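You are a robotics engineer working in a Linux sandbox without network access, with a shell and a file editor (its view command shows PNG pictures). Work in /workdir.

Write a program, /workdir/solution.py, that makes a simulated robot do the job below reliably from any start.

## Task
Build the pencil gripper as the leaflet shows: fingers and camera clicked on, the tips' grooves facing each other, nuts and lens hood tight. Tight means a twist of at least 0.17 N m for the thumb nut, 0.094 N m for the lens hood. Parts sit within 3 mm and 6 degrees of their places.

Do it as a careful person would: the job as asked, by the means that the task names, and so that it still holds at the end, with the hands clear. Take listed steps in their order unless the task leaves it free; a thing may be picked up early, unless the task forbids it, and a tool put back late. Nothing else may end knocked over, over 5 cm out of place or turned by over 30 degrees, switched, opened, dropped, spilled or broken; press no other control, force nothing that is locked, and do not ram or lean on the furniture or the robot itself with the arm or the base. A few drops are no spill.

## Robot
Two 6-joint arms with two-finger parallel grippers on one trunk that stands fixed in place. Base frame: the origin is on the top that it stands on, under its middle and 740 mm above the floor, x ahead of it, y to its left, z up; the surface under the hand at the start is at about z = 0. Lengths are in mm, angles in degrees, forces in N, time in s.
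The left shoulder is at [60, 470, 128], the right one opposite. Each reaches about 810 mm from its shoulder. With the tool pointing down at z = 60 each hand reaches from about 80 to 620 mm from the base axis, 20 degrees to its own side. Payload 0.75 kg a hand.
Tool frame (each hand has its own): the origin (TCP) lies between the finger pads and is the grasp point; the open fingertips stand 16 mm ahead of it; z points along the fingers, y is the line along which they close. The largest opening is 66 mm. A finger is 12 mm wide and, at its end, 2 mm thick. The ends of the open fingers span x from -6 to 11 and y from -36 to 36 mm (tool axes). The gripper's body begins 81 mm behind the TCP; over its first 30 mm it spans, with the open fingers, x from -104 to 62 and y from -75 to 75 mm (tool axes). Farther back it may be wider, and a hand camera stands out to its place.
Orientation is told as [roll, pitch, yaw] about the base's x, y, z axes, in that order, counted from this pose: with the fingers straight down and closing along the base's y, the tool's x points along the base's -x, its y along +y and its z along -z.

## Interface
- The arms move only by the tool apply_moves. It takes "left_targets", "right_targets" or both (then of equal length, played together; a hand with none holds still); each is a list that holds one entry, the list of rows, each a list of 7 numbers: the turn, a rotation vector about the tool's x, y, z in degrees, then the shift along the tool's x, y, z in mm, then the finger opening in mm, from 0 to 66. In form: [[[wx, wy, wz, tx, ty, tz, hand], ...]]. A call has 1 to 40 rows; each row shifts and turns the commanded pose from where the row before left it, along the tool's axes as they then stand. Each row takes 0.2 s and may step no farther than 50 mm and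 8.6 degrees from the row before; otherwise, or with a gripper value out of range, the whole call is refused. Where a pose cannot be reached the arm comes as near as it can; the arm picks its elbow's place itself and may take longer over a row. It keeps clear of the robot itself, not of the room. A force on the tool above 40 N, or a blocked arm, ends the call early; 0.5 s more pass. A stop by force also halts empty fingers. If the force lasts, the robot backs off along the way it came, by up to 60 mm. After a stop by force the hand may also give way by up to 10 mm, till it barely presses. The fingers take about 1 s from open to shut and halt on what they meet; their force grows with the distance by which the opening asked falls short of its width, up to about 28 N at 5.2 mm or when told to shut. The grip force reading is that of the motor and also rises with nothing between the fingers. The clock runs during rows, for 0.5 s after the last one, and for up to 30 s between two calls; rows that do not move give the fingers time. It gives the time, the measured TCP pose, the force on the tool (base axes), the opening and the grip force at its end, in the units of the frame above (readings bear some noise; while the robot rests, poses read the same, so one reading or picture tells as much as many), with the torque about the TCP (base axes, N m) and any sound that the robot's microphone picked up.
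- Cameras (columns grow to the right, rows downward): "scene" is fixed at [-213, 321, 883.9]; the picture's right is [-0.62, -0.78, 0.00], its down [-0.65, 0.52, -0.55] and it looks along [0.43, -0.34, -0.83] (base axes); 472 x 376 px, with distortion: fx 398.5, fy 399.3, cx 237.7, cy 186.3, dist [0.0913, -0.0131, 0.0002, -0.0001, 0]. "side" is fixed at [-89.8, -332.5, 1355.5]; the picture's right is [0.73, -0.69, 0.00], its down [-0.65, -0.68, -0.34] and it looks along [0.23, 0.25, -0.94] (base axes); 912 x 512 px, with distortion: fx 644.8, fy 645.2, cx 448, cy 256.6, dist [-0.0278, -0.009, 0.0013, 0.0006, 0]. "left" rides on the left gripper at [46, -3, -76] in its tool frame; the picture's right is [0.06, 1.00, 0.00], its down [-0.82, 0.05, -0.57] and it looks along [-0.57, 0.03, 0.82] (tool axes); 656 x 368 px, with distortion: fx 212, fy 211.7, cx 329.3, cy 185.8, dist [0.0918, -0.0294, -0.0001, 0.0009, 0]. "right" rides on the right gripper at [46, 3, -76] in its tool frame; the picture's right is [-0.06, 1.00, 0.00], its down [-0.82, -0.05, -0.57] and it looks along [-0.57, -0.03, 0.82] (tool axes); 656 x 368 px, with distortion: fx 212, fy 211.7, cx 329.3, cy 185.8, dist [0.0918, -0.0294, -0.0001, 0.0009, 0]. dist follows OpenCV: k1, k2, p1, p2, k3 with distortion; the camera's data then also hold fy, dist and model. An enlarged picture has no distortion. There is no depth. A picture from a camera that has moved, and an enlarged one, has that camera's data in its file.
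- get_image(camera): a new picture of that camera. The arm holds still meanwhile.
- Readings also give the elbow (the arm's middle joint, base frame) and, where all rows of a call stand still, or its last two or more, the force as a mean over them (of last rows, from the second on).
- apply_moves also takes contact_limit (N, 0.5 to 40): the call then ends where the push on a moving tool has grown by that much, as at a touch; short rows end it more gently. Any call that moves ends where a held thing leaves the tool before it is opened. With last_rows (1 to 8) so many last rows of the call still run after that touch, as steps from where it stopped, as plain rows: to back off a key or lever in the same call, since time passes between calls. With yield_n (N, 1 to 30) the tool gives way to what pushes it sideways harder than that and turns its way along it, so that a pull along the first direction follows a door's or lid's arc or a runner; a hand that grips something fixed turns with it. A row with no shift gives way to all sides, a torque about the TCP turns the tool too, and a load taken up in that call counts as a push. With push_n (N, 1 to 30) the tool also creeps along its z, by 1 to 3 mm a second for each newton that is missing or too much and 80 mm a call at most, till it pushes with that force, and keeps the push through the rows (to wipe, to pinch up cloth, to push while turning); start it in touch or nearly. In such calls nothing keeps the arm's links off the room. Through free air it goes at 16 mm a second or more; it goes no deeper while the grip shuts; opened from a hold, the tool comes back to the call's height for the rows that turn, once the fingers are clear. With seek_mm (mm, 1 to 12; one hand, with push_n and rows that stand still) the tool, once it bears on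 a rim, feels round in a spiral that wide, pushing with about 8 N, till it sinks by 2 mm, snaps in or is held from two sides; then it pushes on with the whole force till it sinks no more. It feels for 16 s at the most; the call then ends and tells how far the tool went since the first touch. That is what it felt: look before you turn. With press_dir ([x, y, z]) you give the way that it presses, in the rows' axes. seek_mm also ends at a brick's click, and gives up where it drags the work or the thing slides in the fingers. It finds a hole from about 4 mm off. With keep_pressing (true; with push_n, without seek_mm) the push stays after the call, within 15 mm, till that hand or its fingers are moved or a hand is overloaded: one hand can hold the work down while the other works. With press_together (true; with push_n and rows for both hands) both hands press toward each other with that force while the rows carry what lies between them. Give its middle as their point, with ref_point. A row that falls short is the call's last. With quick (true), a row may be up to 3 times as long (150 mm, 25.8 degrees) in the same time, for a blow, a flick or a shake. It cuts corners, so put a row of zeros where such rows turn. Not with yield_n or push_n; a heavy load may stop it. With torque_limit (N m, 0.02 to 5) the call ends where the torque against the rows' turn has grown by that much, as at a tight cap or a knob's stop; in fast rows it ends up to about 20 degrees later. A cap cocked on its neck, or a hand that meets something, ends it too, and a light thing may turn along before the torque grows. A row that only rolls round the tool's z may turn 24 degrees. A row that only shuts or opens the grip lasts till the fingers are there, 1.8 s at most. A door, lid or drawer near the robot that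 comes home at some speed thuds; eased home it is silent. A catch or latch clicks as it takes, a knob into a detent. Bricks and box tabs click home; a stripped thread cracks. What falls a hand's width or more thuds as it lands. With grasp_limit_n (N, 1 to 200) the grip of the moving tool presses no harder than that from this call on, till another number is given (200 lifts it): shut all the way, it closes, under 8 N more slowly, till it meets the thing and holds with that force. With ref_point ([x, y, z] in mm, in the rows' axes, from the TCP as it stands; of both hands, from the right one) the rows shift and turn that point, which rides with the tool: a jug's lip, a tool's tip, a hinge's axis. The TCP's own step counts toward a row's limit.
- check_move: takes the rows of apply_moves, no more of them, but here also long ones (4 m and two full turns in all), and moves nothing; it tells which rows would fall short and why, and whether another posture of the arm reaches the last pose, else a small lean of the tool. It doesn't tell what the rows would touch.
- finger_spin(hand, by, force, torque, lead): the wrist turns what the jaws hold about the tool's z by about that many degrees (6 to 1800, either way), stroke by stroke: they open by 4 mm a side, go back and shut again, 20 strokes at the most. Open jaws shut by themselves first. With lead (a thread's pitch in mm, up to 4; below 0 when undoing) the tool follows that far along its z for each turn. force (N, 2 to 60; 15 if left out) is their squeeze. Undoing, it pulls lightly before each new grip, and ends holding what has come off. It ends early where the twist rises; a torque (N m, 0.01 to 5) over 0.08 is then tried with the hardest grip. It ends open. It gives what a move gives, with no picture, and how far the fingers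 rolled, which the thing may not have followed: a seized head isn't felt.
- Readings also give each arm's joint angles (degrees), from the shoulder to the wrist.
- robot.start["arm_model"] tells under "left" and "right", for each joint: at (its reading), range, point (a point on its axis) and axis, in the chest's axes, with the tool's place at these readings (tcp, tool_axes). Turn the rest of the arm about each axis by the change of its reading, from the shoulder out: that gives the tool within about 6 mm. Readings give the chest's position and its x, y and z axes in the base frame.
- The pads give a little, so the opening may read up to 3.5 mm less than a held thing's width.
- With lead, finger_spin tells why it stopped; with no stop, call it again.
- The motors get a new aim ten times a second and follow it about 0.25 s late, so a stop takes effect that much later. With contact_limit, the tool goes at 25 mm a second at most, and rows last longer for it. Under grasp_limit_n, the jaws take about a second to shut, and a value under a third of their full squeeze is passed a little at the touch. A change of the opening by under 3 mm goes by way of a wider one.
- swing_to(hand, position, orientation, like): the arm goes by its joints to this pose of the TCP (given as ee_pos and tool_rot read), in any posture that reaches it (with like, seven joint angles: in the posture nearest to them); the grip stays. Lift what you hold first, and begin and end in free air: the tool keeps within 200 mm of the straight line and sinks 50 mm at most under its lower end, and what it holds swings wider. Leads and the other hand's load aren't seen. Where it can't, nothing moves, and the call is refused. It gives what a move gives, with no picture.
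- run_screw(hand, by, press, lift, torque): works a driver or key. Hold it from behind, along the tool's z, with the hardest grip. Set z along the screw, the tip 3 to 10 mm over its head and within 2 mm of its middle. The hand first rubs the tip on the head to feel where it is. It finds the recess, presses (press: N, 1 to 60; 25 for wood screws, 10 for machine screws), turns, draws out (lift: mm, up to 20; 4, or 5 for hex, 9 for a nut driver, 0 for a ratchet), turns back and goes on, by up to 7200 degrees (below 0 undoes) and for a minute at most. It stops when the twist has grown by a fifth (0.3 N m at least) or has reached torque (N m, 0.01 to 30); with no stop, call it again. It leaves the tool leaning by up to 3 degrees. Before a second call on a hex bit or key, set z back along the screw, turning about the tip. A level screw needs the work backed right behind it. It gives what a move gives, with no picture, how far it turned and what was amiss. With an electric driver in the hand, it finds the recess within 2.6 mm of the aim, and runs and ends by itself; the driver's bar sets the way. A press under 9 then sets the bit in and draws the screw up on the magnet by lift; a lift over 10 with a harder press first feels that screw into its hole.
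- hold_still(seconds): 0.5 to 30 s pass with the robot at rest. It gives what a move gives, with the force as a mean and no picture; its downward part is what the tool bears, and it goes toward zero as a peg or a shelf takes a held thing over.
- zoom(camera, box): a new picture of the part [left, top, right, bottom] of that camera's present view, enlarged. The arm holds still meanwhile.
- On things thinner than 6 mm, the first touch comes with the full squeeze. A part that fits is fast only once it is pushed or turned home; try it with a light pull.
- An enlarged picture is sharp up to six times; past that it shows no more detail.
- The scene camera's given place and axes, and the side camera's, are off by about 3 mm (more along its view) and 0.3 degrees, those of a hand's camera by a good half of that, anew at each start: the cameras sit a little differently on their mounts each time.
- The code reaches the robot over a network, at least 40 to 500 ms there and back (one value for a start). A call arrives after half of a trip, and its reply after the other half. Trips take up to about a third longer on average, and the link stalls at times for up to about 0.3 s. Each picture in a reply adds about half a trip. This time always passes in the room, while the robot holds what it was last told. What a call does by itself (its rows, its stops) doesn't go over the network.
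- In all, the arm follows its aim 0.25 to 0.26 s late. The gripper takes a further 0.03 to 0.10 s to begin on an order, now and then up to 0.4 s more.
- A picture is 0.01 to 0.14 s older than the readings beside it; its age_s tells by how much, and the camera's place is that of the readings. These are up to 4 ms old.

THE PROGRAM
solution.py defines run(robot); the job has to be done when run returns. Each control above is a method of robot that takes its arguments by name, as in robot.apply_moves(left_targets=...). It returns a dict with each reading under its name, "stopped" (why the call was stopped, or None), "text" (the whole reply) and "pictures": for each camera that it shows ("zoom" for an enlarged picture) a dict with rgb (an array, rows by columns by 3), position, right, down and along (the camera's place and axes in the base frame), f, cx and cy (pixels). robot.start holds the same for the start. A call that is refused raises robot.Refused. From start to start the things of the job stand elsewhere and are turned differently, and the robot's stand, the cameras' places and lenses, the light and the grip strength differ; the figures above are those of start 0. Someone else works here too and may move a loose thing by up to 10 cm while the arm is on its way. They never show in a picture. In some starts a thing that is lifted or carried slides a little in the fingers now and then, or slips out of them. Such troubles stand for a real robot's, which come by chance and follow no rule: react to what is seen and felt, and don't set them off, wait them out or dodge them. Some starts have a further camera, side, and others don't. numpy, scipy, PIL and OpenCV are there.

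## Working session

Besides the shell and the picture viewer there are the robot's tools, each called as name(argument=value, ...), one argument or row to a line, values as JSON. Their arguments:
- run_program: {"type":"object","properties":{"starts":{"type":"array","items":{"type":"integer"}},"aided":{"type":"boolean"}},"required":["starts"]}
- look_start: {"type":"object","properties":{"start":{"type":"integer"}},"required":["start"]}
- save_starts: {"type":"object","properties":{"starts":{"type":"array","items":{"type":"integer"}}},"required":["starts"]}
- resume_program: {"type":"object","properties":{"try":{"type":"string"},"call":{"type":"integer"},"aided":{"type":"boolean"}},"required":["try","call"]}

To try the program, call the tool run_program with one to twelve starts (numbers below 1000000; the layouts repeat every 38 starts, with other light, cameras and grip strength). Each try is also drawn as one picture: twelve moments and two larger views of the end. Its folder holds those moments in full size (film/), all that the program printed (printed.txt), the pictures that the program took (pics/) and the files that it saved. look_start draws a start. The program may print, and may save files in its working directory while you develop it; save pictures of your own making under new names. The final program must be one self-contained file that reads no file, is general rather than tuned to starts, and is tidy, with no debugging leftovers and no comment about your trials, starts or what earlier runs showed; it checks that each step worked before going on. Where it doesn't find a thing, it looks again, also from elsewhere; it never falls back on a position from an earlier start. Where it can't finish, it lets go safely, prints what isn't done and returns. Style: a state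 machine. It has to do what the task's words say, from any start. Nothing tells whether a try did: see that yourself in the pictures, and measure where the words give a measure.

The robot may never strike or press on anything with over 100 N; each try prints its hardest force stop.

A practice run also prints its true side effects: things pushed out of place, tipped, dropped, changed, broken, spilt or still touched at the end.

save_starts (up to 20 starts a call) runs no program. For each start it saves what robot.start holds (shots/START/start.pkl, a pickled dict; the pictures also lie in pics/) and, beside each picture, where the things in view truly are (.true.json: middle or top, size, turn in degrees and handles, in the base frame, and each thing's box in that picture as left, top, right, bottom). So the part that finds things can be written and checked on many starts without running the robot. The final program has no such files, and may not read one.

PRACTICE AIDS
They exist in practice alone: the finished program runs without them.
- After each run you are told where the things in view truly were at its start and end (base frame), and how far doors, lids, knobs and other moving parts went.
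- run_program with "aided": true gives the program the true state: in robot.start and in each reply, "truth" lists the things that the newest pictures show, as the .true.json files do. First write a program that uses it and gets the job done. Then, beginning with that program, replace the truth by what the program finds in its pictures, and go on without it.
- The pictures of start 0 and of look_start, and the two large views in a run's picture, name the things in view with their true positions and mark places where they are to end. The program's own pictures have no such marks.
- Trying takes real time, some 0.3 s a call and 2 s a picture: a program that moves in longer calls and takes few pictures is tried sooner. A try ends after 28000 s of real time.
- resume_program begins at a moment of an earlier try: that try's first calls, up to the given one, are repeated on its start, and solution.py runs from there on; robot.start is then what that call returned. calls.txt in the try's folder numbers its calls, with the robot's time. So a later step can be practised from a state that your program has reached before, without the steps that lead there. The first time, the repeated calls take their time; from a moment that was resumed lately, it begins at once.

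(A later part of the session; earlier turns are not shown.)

```bash
cd /workdir; ls dev; wc -l dev/p_*.py
```

```text
anf.py
anf2.py
anlag.py
anq.py
anst.py
armfit.py
armfit2.py
ba.py
build.py
cstat.py
fake.py
fing.py
fixp.py
gba.pkl
gba.py
gba2.pkl
gba_old.pkl
init_fit.py
layouts
leaf_00.png
leaf_01.png
leaf_10.png
leaf_11.png
leaf_20.png
leaf_21.png
leaflet.png
lib0.py
m.py
mdl.py
mkviews.py
mont.py
mont2.py
old_job.txt
ortho.py
ov.py
p_arm.py
p_find.py
p_frames.py
p_geom.py
p_job.py
p_parts.py
p_plan.py
p_sight.py
par_base.pkl
par_bearing.pkl
par_board.pkl
par_camera.pkl
par_cover.pkl
par_finger.pkl
par_guide.pkl
par_hood.pkl
par_jaw.pkl
par_motor.pkl
par_nut.pkl
par_pinion.pkl
par_post.pkl
par_ring.pkl
par_shell.pkl
par_tip.pkl
pixo.py
reinit.py
rel.pkl
replay.py
show.py
stitch.py
tfind.py
tjob.py
tmiss.py
top.py
tr.py
u.py
views.pkl
vis.py
x_debug.py
x_e1.py
x_e2.py
x_grip.py
x_grip2.py
x_plan.py
x_rec.py
x_steps.py
x_t1.py
x_t2.py
   269 dev/p_arm.py
   180 dev/p_find.py
    66 dev/p_frames.py
   383 dev/p_geom.py
   433 dev/p_job.py
   186 dev/p_parts.py
   261 dev/p_plan.py
   255 dev/p_sight.py
  2033 total
```

```bash
cd /workdir/dev; cat p_job.py
```

```text
from p_plan import *

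# ---------------------------------------------------------------- the job

PATIENCE = 10
ROWS = (300, 420, 180, 540, 60)


class Job:
    """The state machine. Each state is a method that returns the next one."""

    def __init__(self, robot):
        self.cell = Cell(robot)
        self.base, self.mounted, self.errand = None, [], None
        self.begin_step()

    def run(self):
        state = self.survey
        while state is not None:
            try:
                state = state()
            except (Trouble, self.cell.link.robot.Refused) as trouble:
                state = self.recover(trouble)

    # ---- helpers

    def begin_step(self):
        self.troubles, self.shunned, self.refuted, self.last_seen = 0, [], [], np.array([ROWS[0], 0.0])

    @property
    def step(self):
        return STEPS[len(self.mounted)]

    def needed(self, kind):
        return 1 if kind is BASE else sum(step.kind is kind for step in STEPS[len(self.mounted):])

    def loose(self, kind):
        return sorted((thing for thing in self.cell.lying() if thing.kind is kind), key=lambda thing: -thing.score)

    def forget(self, part):
        self.last_seen = part.pose()[:2, 3]
        self.refuted.append((part.kind, self.last_seen))
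        self.cell.things.remove(part)
        part.held = False

    def prune(self):
        """Keeps the best sightings of each kind, but no poor one that was refuted or lies on the leaflet."""
        for kind in KINDS:
            things = self.loose(kind)
            kept = [thing for thing in things if thing.score > SURE or not (
                self.cell.ground.walled(thing.pose()[:2, 3])
                or any(other is kind and norm(place - thing.pose()[:2, 3]) < 15 for other, place in self.refuted))]
            self.cell.things = [thing for thing in self.cell.things if thing not in things or thing in kept[:self.needed(kind)]]

    def seat(self):
        """Where the part of this step belongs, going by how the parts that take it have come to sit."""
        step = self.step
        seat = step.seat
        if step.on is not None:
            mouth = at(*step.lead[:2], step.entry)
            found = self.mounted[step.on].local @ inv(STEPS[step.on].seat) @ seat @ mouth
            seat = at(*found[:2, 3], seat[2, 3] + step.entry, yaw_of(seat if step.kind is PINION else found)) @ inv(mouth)
        if step.kind is JAW:
            pinion = next(part for part in self.mounted if part.kind is PINION).local
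            seat = seat @ at(x=(inv(seat) @ pinion)[0, 3] - PITCH_RADIUS * wrap(yaw_of(pinion), 30) * DEG)
        return self.base.pose() @ seat

    def place(self):
        """Where the errand's part is to end."""
        return (self.seat() if self.errand.spot is None else self.errand.spot) @ self.errand.turn

    def target(self, height):
        """The tool's pose that has the held part this high over its place."""
        return raised(self.place(), height) @ inv(self.errand.part.local)

    def height(self):
        lead = self.step.lead
        return carry(self.errand.part.pose(), lead)[2] - carry(self.place(), lead)[2]

    def plan(self, parts, hold=None):
        errands = [Planner(self.cell, self.step, self.seat(), self.shunned, part, hold).errand() for part in parts]
        if not any(errands):
            raise Trouble(f'no way was found to take the {self.step.kind.name} to its seat')
        self.errand = min(filter(None, errands), key=lambda errand: errand.cost)

    def travel(self, arm, T, opening=None):
        """Takes the hand and what it holds through free air to the pose, or as near as the arm's length allows."""
        if arm.unsure:
            arm.resync()
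        goal = joints_near(arm, T)
        if goal is None:
            raise Trouble('a pose is out of reach')
        points = [hand_points(arm.width), hand_points(arm.width if opening is None else opening)]
        points += [carry(thing.local, lattice(thing.kind.low, thing.kind.high, 12)) for thing in self.cell.things if thing.parent is arm.tool]
        legs = route(arm, goal, terrain_of(self.cell), np.concatenate(points))
        if not (arm.glide(legs, 28, opening=opening, rest=2) if legs else arm.play([], opening, rest=3)):
            raise Trouble('a move was stopped')

    def rise(self, arm, height):
        if not arm.glide([[arm.joints] + upright_leg(arm, arm.pose(), height)], 8):
            raise Trouble('the way up was stopped')

    def park(self, *arms):
        for arm in arms:
            home = at(380, -440 * arm.sign, 285) @ DOWN
            if norm(arm.pose()[:3, 3] - home[:3, 3]) > 30:
                self.travel(arm, home)

    def clear_for(self, arm):
        self.park(*(other for other in self.cell.arms if other is not arm))

    def watch(self, arm, spot, distance, **how):
        """Brings the arm's camera over the spot, if it can."""
        T = viewpoint(arm, np.array(spot), distance, terrain_of(self.cell), **how)
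        if T is not None:
            self.clear_for(arm)
            self.travel(arm, T, WIDEST)
        return T is not None

    def missing(self):
        return [kind for kind in KINDS if sum(thing.score > SURE for thing in self.loose(kind)) < self.needed(kind)]

    def holding(self):
        arm = self.errand.arm
        arm.grip(0)
        return arm.width > self.errand.hold.width - 4.5

    # ---- finding the parts

    def survey(self):
        """Both hands pass over their sides of the table."""
        cell, views = self.cell, []
        for arm in cell.arms:
            arm.eye.see_fingers()
            self.travel(arm, raised(arm.pose(), max(0, 285 - arm.pose()[2, 3])))
        for arm in cell.arms:
            for x in ROWS:
                if self.watch(arm, (x, -230 * arm.sign, 0), 380, lowest=275):
                    views.append((arm, arm.joints, arm.eye.panorama()))
                    scan(arm.eye, views[-1][2], self.missing())
        self.prune()
        for arm, joints, picture in views:
            cell.ground.mark(arm.eye, picture, arm.pose_at(joints) @ arm.camera.local @ picture.turn)
        self.prune()
        return self.choose

    def search(self):
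        """Looks for what is needed next, however it lies, beginning where it was last seen."""
        kind, (x, y) = self.step.kind if self.base else BASE, self.last_seen
        spots = [(x + dx, y) for dx in (0, -110, 110)]
        spots += sorted(((x, y) for x in (0, *ROWS) for y in (-400, -230, -60, 60, 230, 400)), key=lambda spot: norm((spot - self.last_seen) * (1, 0.4)))
        for x, y in spots:
            arm = self.cell.arms[int(y < 0)]
            if self.watch(arm, (x, -arm.sign * np.clip(abs(y), 60, 400), 0), 380, lowest=275):
                picture = arm.eye.panorama()
                scan(arm.eye, picture, [each for each in self.missing() if each is kind or not self.loose(each)], tipped=True)
                self.prune()
                self.cell.ground.mark(arm.eye, picture, arm.camera.pose() @ picture.turn)
                if self.loose(kind):
                    return self.choose
        self.troubles = PATIENCE
        raise Trouble(f'the {kind.name} was not found')

    def calibrate(self):
        """Each hand looks at the base from two sides, which shows how its arm's readings err."""
        base = self.loose(BASE)[0]
        for arm in self.cell.arms[::-1]:
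            for yaw, distance in ((0, 240), (90 * arm.sign, 200)):
                if self.watch(arm, carry(base.pose(), (0, 0, 40)), distance, yaw=yaw):
                    if not arm.eye.see(arm.eye.aim(base, 20), base):
                        self.forget(base)
                        raise Trouble('the base is not where it seemed to be')
        self.base = base
        return self.choose

    # ---- taking a part

    def choose(self):
        self.errand = None
        if len(self.mounted) == len(STEPS) or self.troubles > PATIENCE:
            return self.finish
        if self.base is None:
            return self.calibrate if self.loose(BASE) else self.search
        if not self.loose(self.step.kind):
            return self.search
        self.plan(self.loose(self.step.kind))
        return self.approach

    def approach(self):
        """Looks at the part from close by, till the hand is over the place where it is best taken."""
        for _ in range(4):
            arm, part, aim = self.errand.arm, self.errand.part, self.errand.grasp_pose()
            self.clear_for(arm)
            self.travel(arm, raised(aim, 45), WIDEST)
            if not confirm(arm.eye, part):
                self.forget(part)
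                raise Trouble(f'the {part.kind.name} is not where it was')
            self.plan([part])
            if self.errand.arm is arm and nearness(aim, self.errand.grasp_pose()) > 0.4:
                if arm.reaches(self.errand.grasp_pose()):
                    return self.grasp
                break
        self.shunned.append((arm, aim))
        raise Trouble(f'the hand does not get to the {part.kind.name}')

    def grasp(self):
        errand = self.errand
        arm, part, tool = errand.arm, errand.part, errand.grasp_pose()
        down = upright_leg(arm, raised(tool, -5), 45)[::-1]
        if not (arm.glide([[arm.joints, down[0]]], 8, opening=errand.take.opening, rest=3) and arm.glide([down], 8)):
            raise Trouble(f'the way down to the {part.kind.name} was stopped')
        arm.settle(tool, carry(tool, (0, 0, 16)), (1.0, 1.0, 1.2, 2, 2, 2), tries=6)
        if not self.holding() or arm.width > errand.hold.width + 1.5:
            raise Trouble(f'the grip on the {part.kind.name} is not as wide as it should be')
        self.cell.take_up(part, arm, errand.hold.tool)
        self.rise(arm, 22)
        return self.carry

    def sight(self, margin):
        """Looks at the held part, which may have slid, and at what takes it."""
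        arm, part = self.errand.arm, self.errand.part
        picture = arm.eye.aim(part, margin)
        part.loosen(in_hand(part, 0.15, 0.4))
        if not arm.eye.see(picture, part, fit=arm.eye.refit(picture, part, in_hand(part, 4, 10))):
            raise Trouble(f'the {part.kind.name} is not seen in the hand')
        if self.errand.spot is None:
            plates = [thing for thing in self.mounted if thing.kind in (RING, SHELL, GUIDE, COVER)]
            for thing in dict.fromkeys([self.base] + plates[-1:] + ([] if self.step.on is None else [self.mounted[self.step.on]])):
                arm.eye.see(picture, thing, 0.5)

    def carry(self):
        errand, at_seat = self.errand, self.errand.spot is None
        self.travel(errand.arm, self.target(self.step.entry + 14 if at_seat else 20))
        self.sight(45 if at_seat else 15)
        slid = twist_between(errand.hold.tool, inv(errand.part.local))
        if norm(slid[:3]) > 3 or norm(slid[3:]) > 4 * DEG:
            return self.rethink
        return self.align if at_seat else self.set_down

    def rethink(self):
        """Plans anew with the part as it now sits in the hand."""
        part = self.errand.part
        self.plan([part], Hold(inv(part.local), self.errand.hold.width, 0))
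        return self.carry

    def set_down(self):
        errand = self.errand
        arm, part = errand.arm, errand.part
        arm.move(self.target(3), 6)
        arm.move(self.target(-2), 3, rest=3, free=False)
        shift = carry(part.pose(), part.kind.centre) - carry(self.place(), part.kind.centre)
        arm.grip(errand.put.opening)
        part.put_down(None, at(*shift[:2]) @ self.place(), on_table(self.place(), 1.5, 3))
        self.rise(arm, 45)
        return self.choose

    # ---- mounting it

    def align(self):
        arm, step = self.errand.arm, self.step
        tolerance = (step.play, step.play, 2.5, 1.0, 1.0, 0.45 if step.kind.radius > 30 else 1.0)
        if not arm.move(self.target(step.entry + 6), 5):
            raise Trouble('a move was stopped')
        for attempt in range(4):
            goal = self.target(step.entry - 0.5)
            if not arm.settle(goal, carry(goal @ self.errand.part.local, step.lead), tolerance, 5.5) and attempt:
                break
            self.sight(12)
        return self.insert

    def lower(self, height):
        if not self.errand.arm.move(self.target(height), 4, rest=3, free=False) and not self.holding():
            raise Trouble(f'the {self.step.kind.name} has left the hand')

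    def insert(self):
        """Lowers the part till it bears; where it catches on the way, it is wiggled."""
        arm, step, stalls = self.errand.arm, self.step, 0
        self.clicks = self.cell.link.clicks
        arm.dip(self.height() - step.entry + 3)
        if self.height() > step.entry - 1:
            arm.dip(3)
        while self.height() > step.bears + 1.2:
            before = self.height()
            self.lower(max(before - 8, step.bears - 4 - 2 * stalls))
            if before - self.height() < 0.4:
                stalls += 1
                if stalls > 3:
                    raise Trouble(f'the {step.kind.name} does not go in')
                self.wiggle(1.0 + stalls)
        return self.press

    def wiggle(self, radius):
        """Circles the command while the part bears lightly on what stops it."""
        arm, centre = self.errand.arm, self.target(self.height() - 3)
        angles = np.linspace(0, 4 * np.pi, 17)
        path = [arm.joints_for(pose(radius * np.sin(t / 4) * np.array([np.cos(t), np.sin(t), 0])) @ centre) for t in angles]
        arm.follow([q for q in path if q is not None], rest=3, free=False)

    def press(self):
        """Presses the part home, and one that clicks harder and harder till it does."""
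        step = self.step
        for depth in (5, 8, 11, 14, 17):
            self.lower(self.height() - depth)
            if not step.clicks or self.cell.link.clicks > self.clicks:
                return self.screw if step.kind.threaded else self.release
        raise Trouble(f'the {step.kind.name} does not click')

    def screwing_pose(self):
        """The tool on the thread's axis, turned as it is now."""
        arm = self.errand.arm
        return at(*self.seat()[:3, 3], yaw_of(arm.pose() @ DOWN)) @ at(z=self.step.kind.grips[0][0][2] + 17) @ DOWN

    def roll_range(self):
        """From where to where the last joint may turn with the open fingers clear, in the sense that tightens."""
        arm, terrain, tool = self.errand.arm, terrain_of(self.cell), self.screwing_pose()
        here, points = arm.joints[5], hand_points(self.errand.hold.width + 8)
        for margin in (4, 1):
            ends = []
            for way in (-arm.sign, arm.sign):
                angle = here
                while abs(angle + 5 * way) < 160 and terrain.clearance(carry(tool @ at(yaw=arm.sign * (angle + 5 * way - here)), points), margin) > -1:
                    angle += 5 * way
                ends.append(angle)
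            if abs(ends[1] - ends[0]) >= 45:
                break
        return ends

    def regrip(self, angle):
        arm, width = self.errand.arm, self.errand.hold.width
        arm.play([], width + 8, rest=3)
        arm.roll(angle, 22)
        arm.play([], 0, rest=3)
        if arm.width < width - 4.5:
            raise Trouble(f'the fingers missed the {self.step.kind.name}')

    def screw(self):
        """Starts the thread, centres the hand on it, and runs the part down stroke by stroke till the twist rises."""
        arm, step = self.errand.arm, self.step
        first, last = self.strokes = self.roll_range()
        arm.grip(0)
        arm.roll(last, 10, torque_limit=0.08)
        arm.grip(self.errand.hold.width + 8)
        self.errand.part.put_down(self.base, inv(self.base.pose()) @ self.seat(), SEATED)
        goal = self.screwing_pose()
        arm.settle(goal, carry(goal, (0, 0, 12)), (0.8, 0.8, 1.5, 1.5, 1.5, 10), tries=5)
        arm.grip(self.errand.hold.width + 8)
        self.idle_twists, self.turned = [], 0.0
        return self.run_down

    def run_down(self):
        arm, (first, last) = self.errand.arm, self.strokes
        while self.turned < 12 * 360:
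            self.regrip(first)
            self.turned += max(abs(last - first), 20)
            if not arm.roll(last, 10, torque_limit=0.08):
                return self.tighten
            self.idle_twists.append(arm.twist)
        raise Trouble(f'the {self.step.kind.name} does not come tight')

    def tighten(self):
        """Turns on in small steps till the twist is well over what is asked, or as high as the fingers can give."""
        arm, (first, last), tight = self.errand.arm, self.strokes, self.step.kind.tight
        friction = np.clip(np.median(self.idle_twists or [0.05]), 0, 0.15)
        for _ in range(4):
            self.regrip(first)
            twists = []
            for angle in np.linspace(first, first + arm.sign * min(75, abs(last - first)), int(min(75, abs(last - first)) / 3) + 1)[1:]:
                arm.roll(angle, 4)
                twists.append(arm.twist - friction)
                if len(twists) > 2 and np.mean(twists[-3:]) > 1.2 * tight + 0.035:
                    return self.release
            if np.mean(twists[-5:]) < 0.4 * tight:
                return self.run_down
        if np.mean(twists[-5:]) < tight:
            raise Trouble(f'the fingers slip on the {self.step.kind.name}')
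        return self.release

    def release(self):
        errand = self.errand
        errand.arm.grip(errand.put.opening)
        errand.part.put_down(self.base, inv(self.base.pose()) @ self.seat(), SEATED)
        self.rise(errand.arm, 45)
        return self.verify

    def verify(self):
        arm, part = self.errand.arm, self.errand.part
        self.travel(arm, arm.pose(), WIDEST)
        picture = arm.eye.aim(part, 20)
        arm.eye.see(picture, self.base, 0.5)
        seen = arm.eye.see(picture, part, 0.35, arm.eye.refit(picture, part, spread([3, 3, 6], [5, 5, 10])))
        self.mounted.append(part)
        self.begin_step()
        return self.choose

    # ---- trouble and the end

    def recover(self, trouble):
        print(trouble)
        self.troubles += 1
        if self.troubles > PATIENCE + 3:
            return self.report
        return self.choose if self.errand is None else self.back_off

    def back_off(self):
        """Lifts the hand clear. With the part still in it, it tries again; else the part is looked for."""
        errand = self.errand
        arm, part = errand.arm, errand.part
        if part.held and self.holding():
            self.rise(arm, max(10, self.step.entry + 14 - self.height()) if errand.spot is None else 20)
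            if self.troubles % 3:
                return self.carry
            self.shunned.append((arm, self.target(0)))
            return self.rethink
        if part.held or part.parent is self.base:
            self.forget(part)
        arm.grip(max(arm.width, errand.hold.width + 5))
        self.rise(arm, 45)
        return self.choose

    def finish(self):
        self.park(*self.cell.arms)
        return self.report

    def report(self):
        left = [step.kind.name for step in STEPS[len(self.mounted):]]
        print('not mounted: ' + ', '.join(left) if left else 'the gripper is built')


PITCH_RADIUS, SEATED = 12.0, spread([0.7, 0.7, 1.5], [1.0, 1.0, 1.5])


def run(robot):
    Job(robot).run()
```

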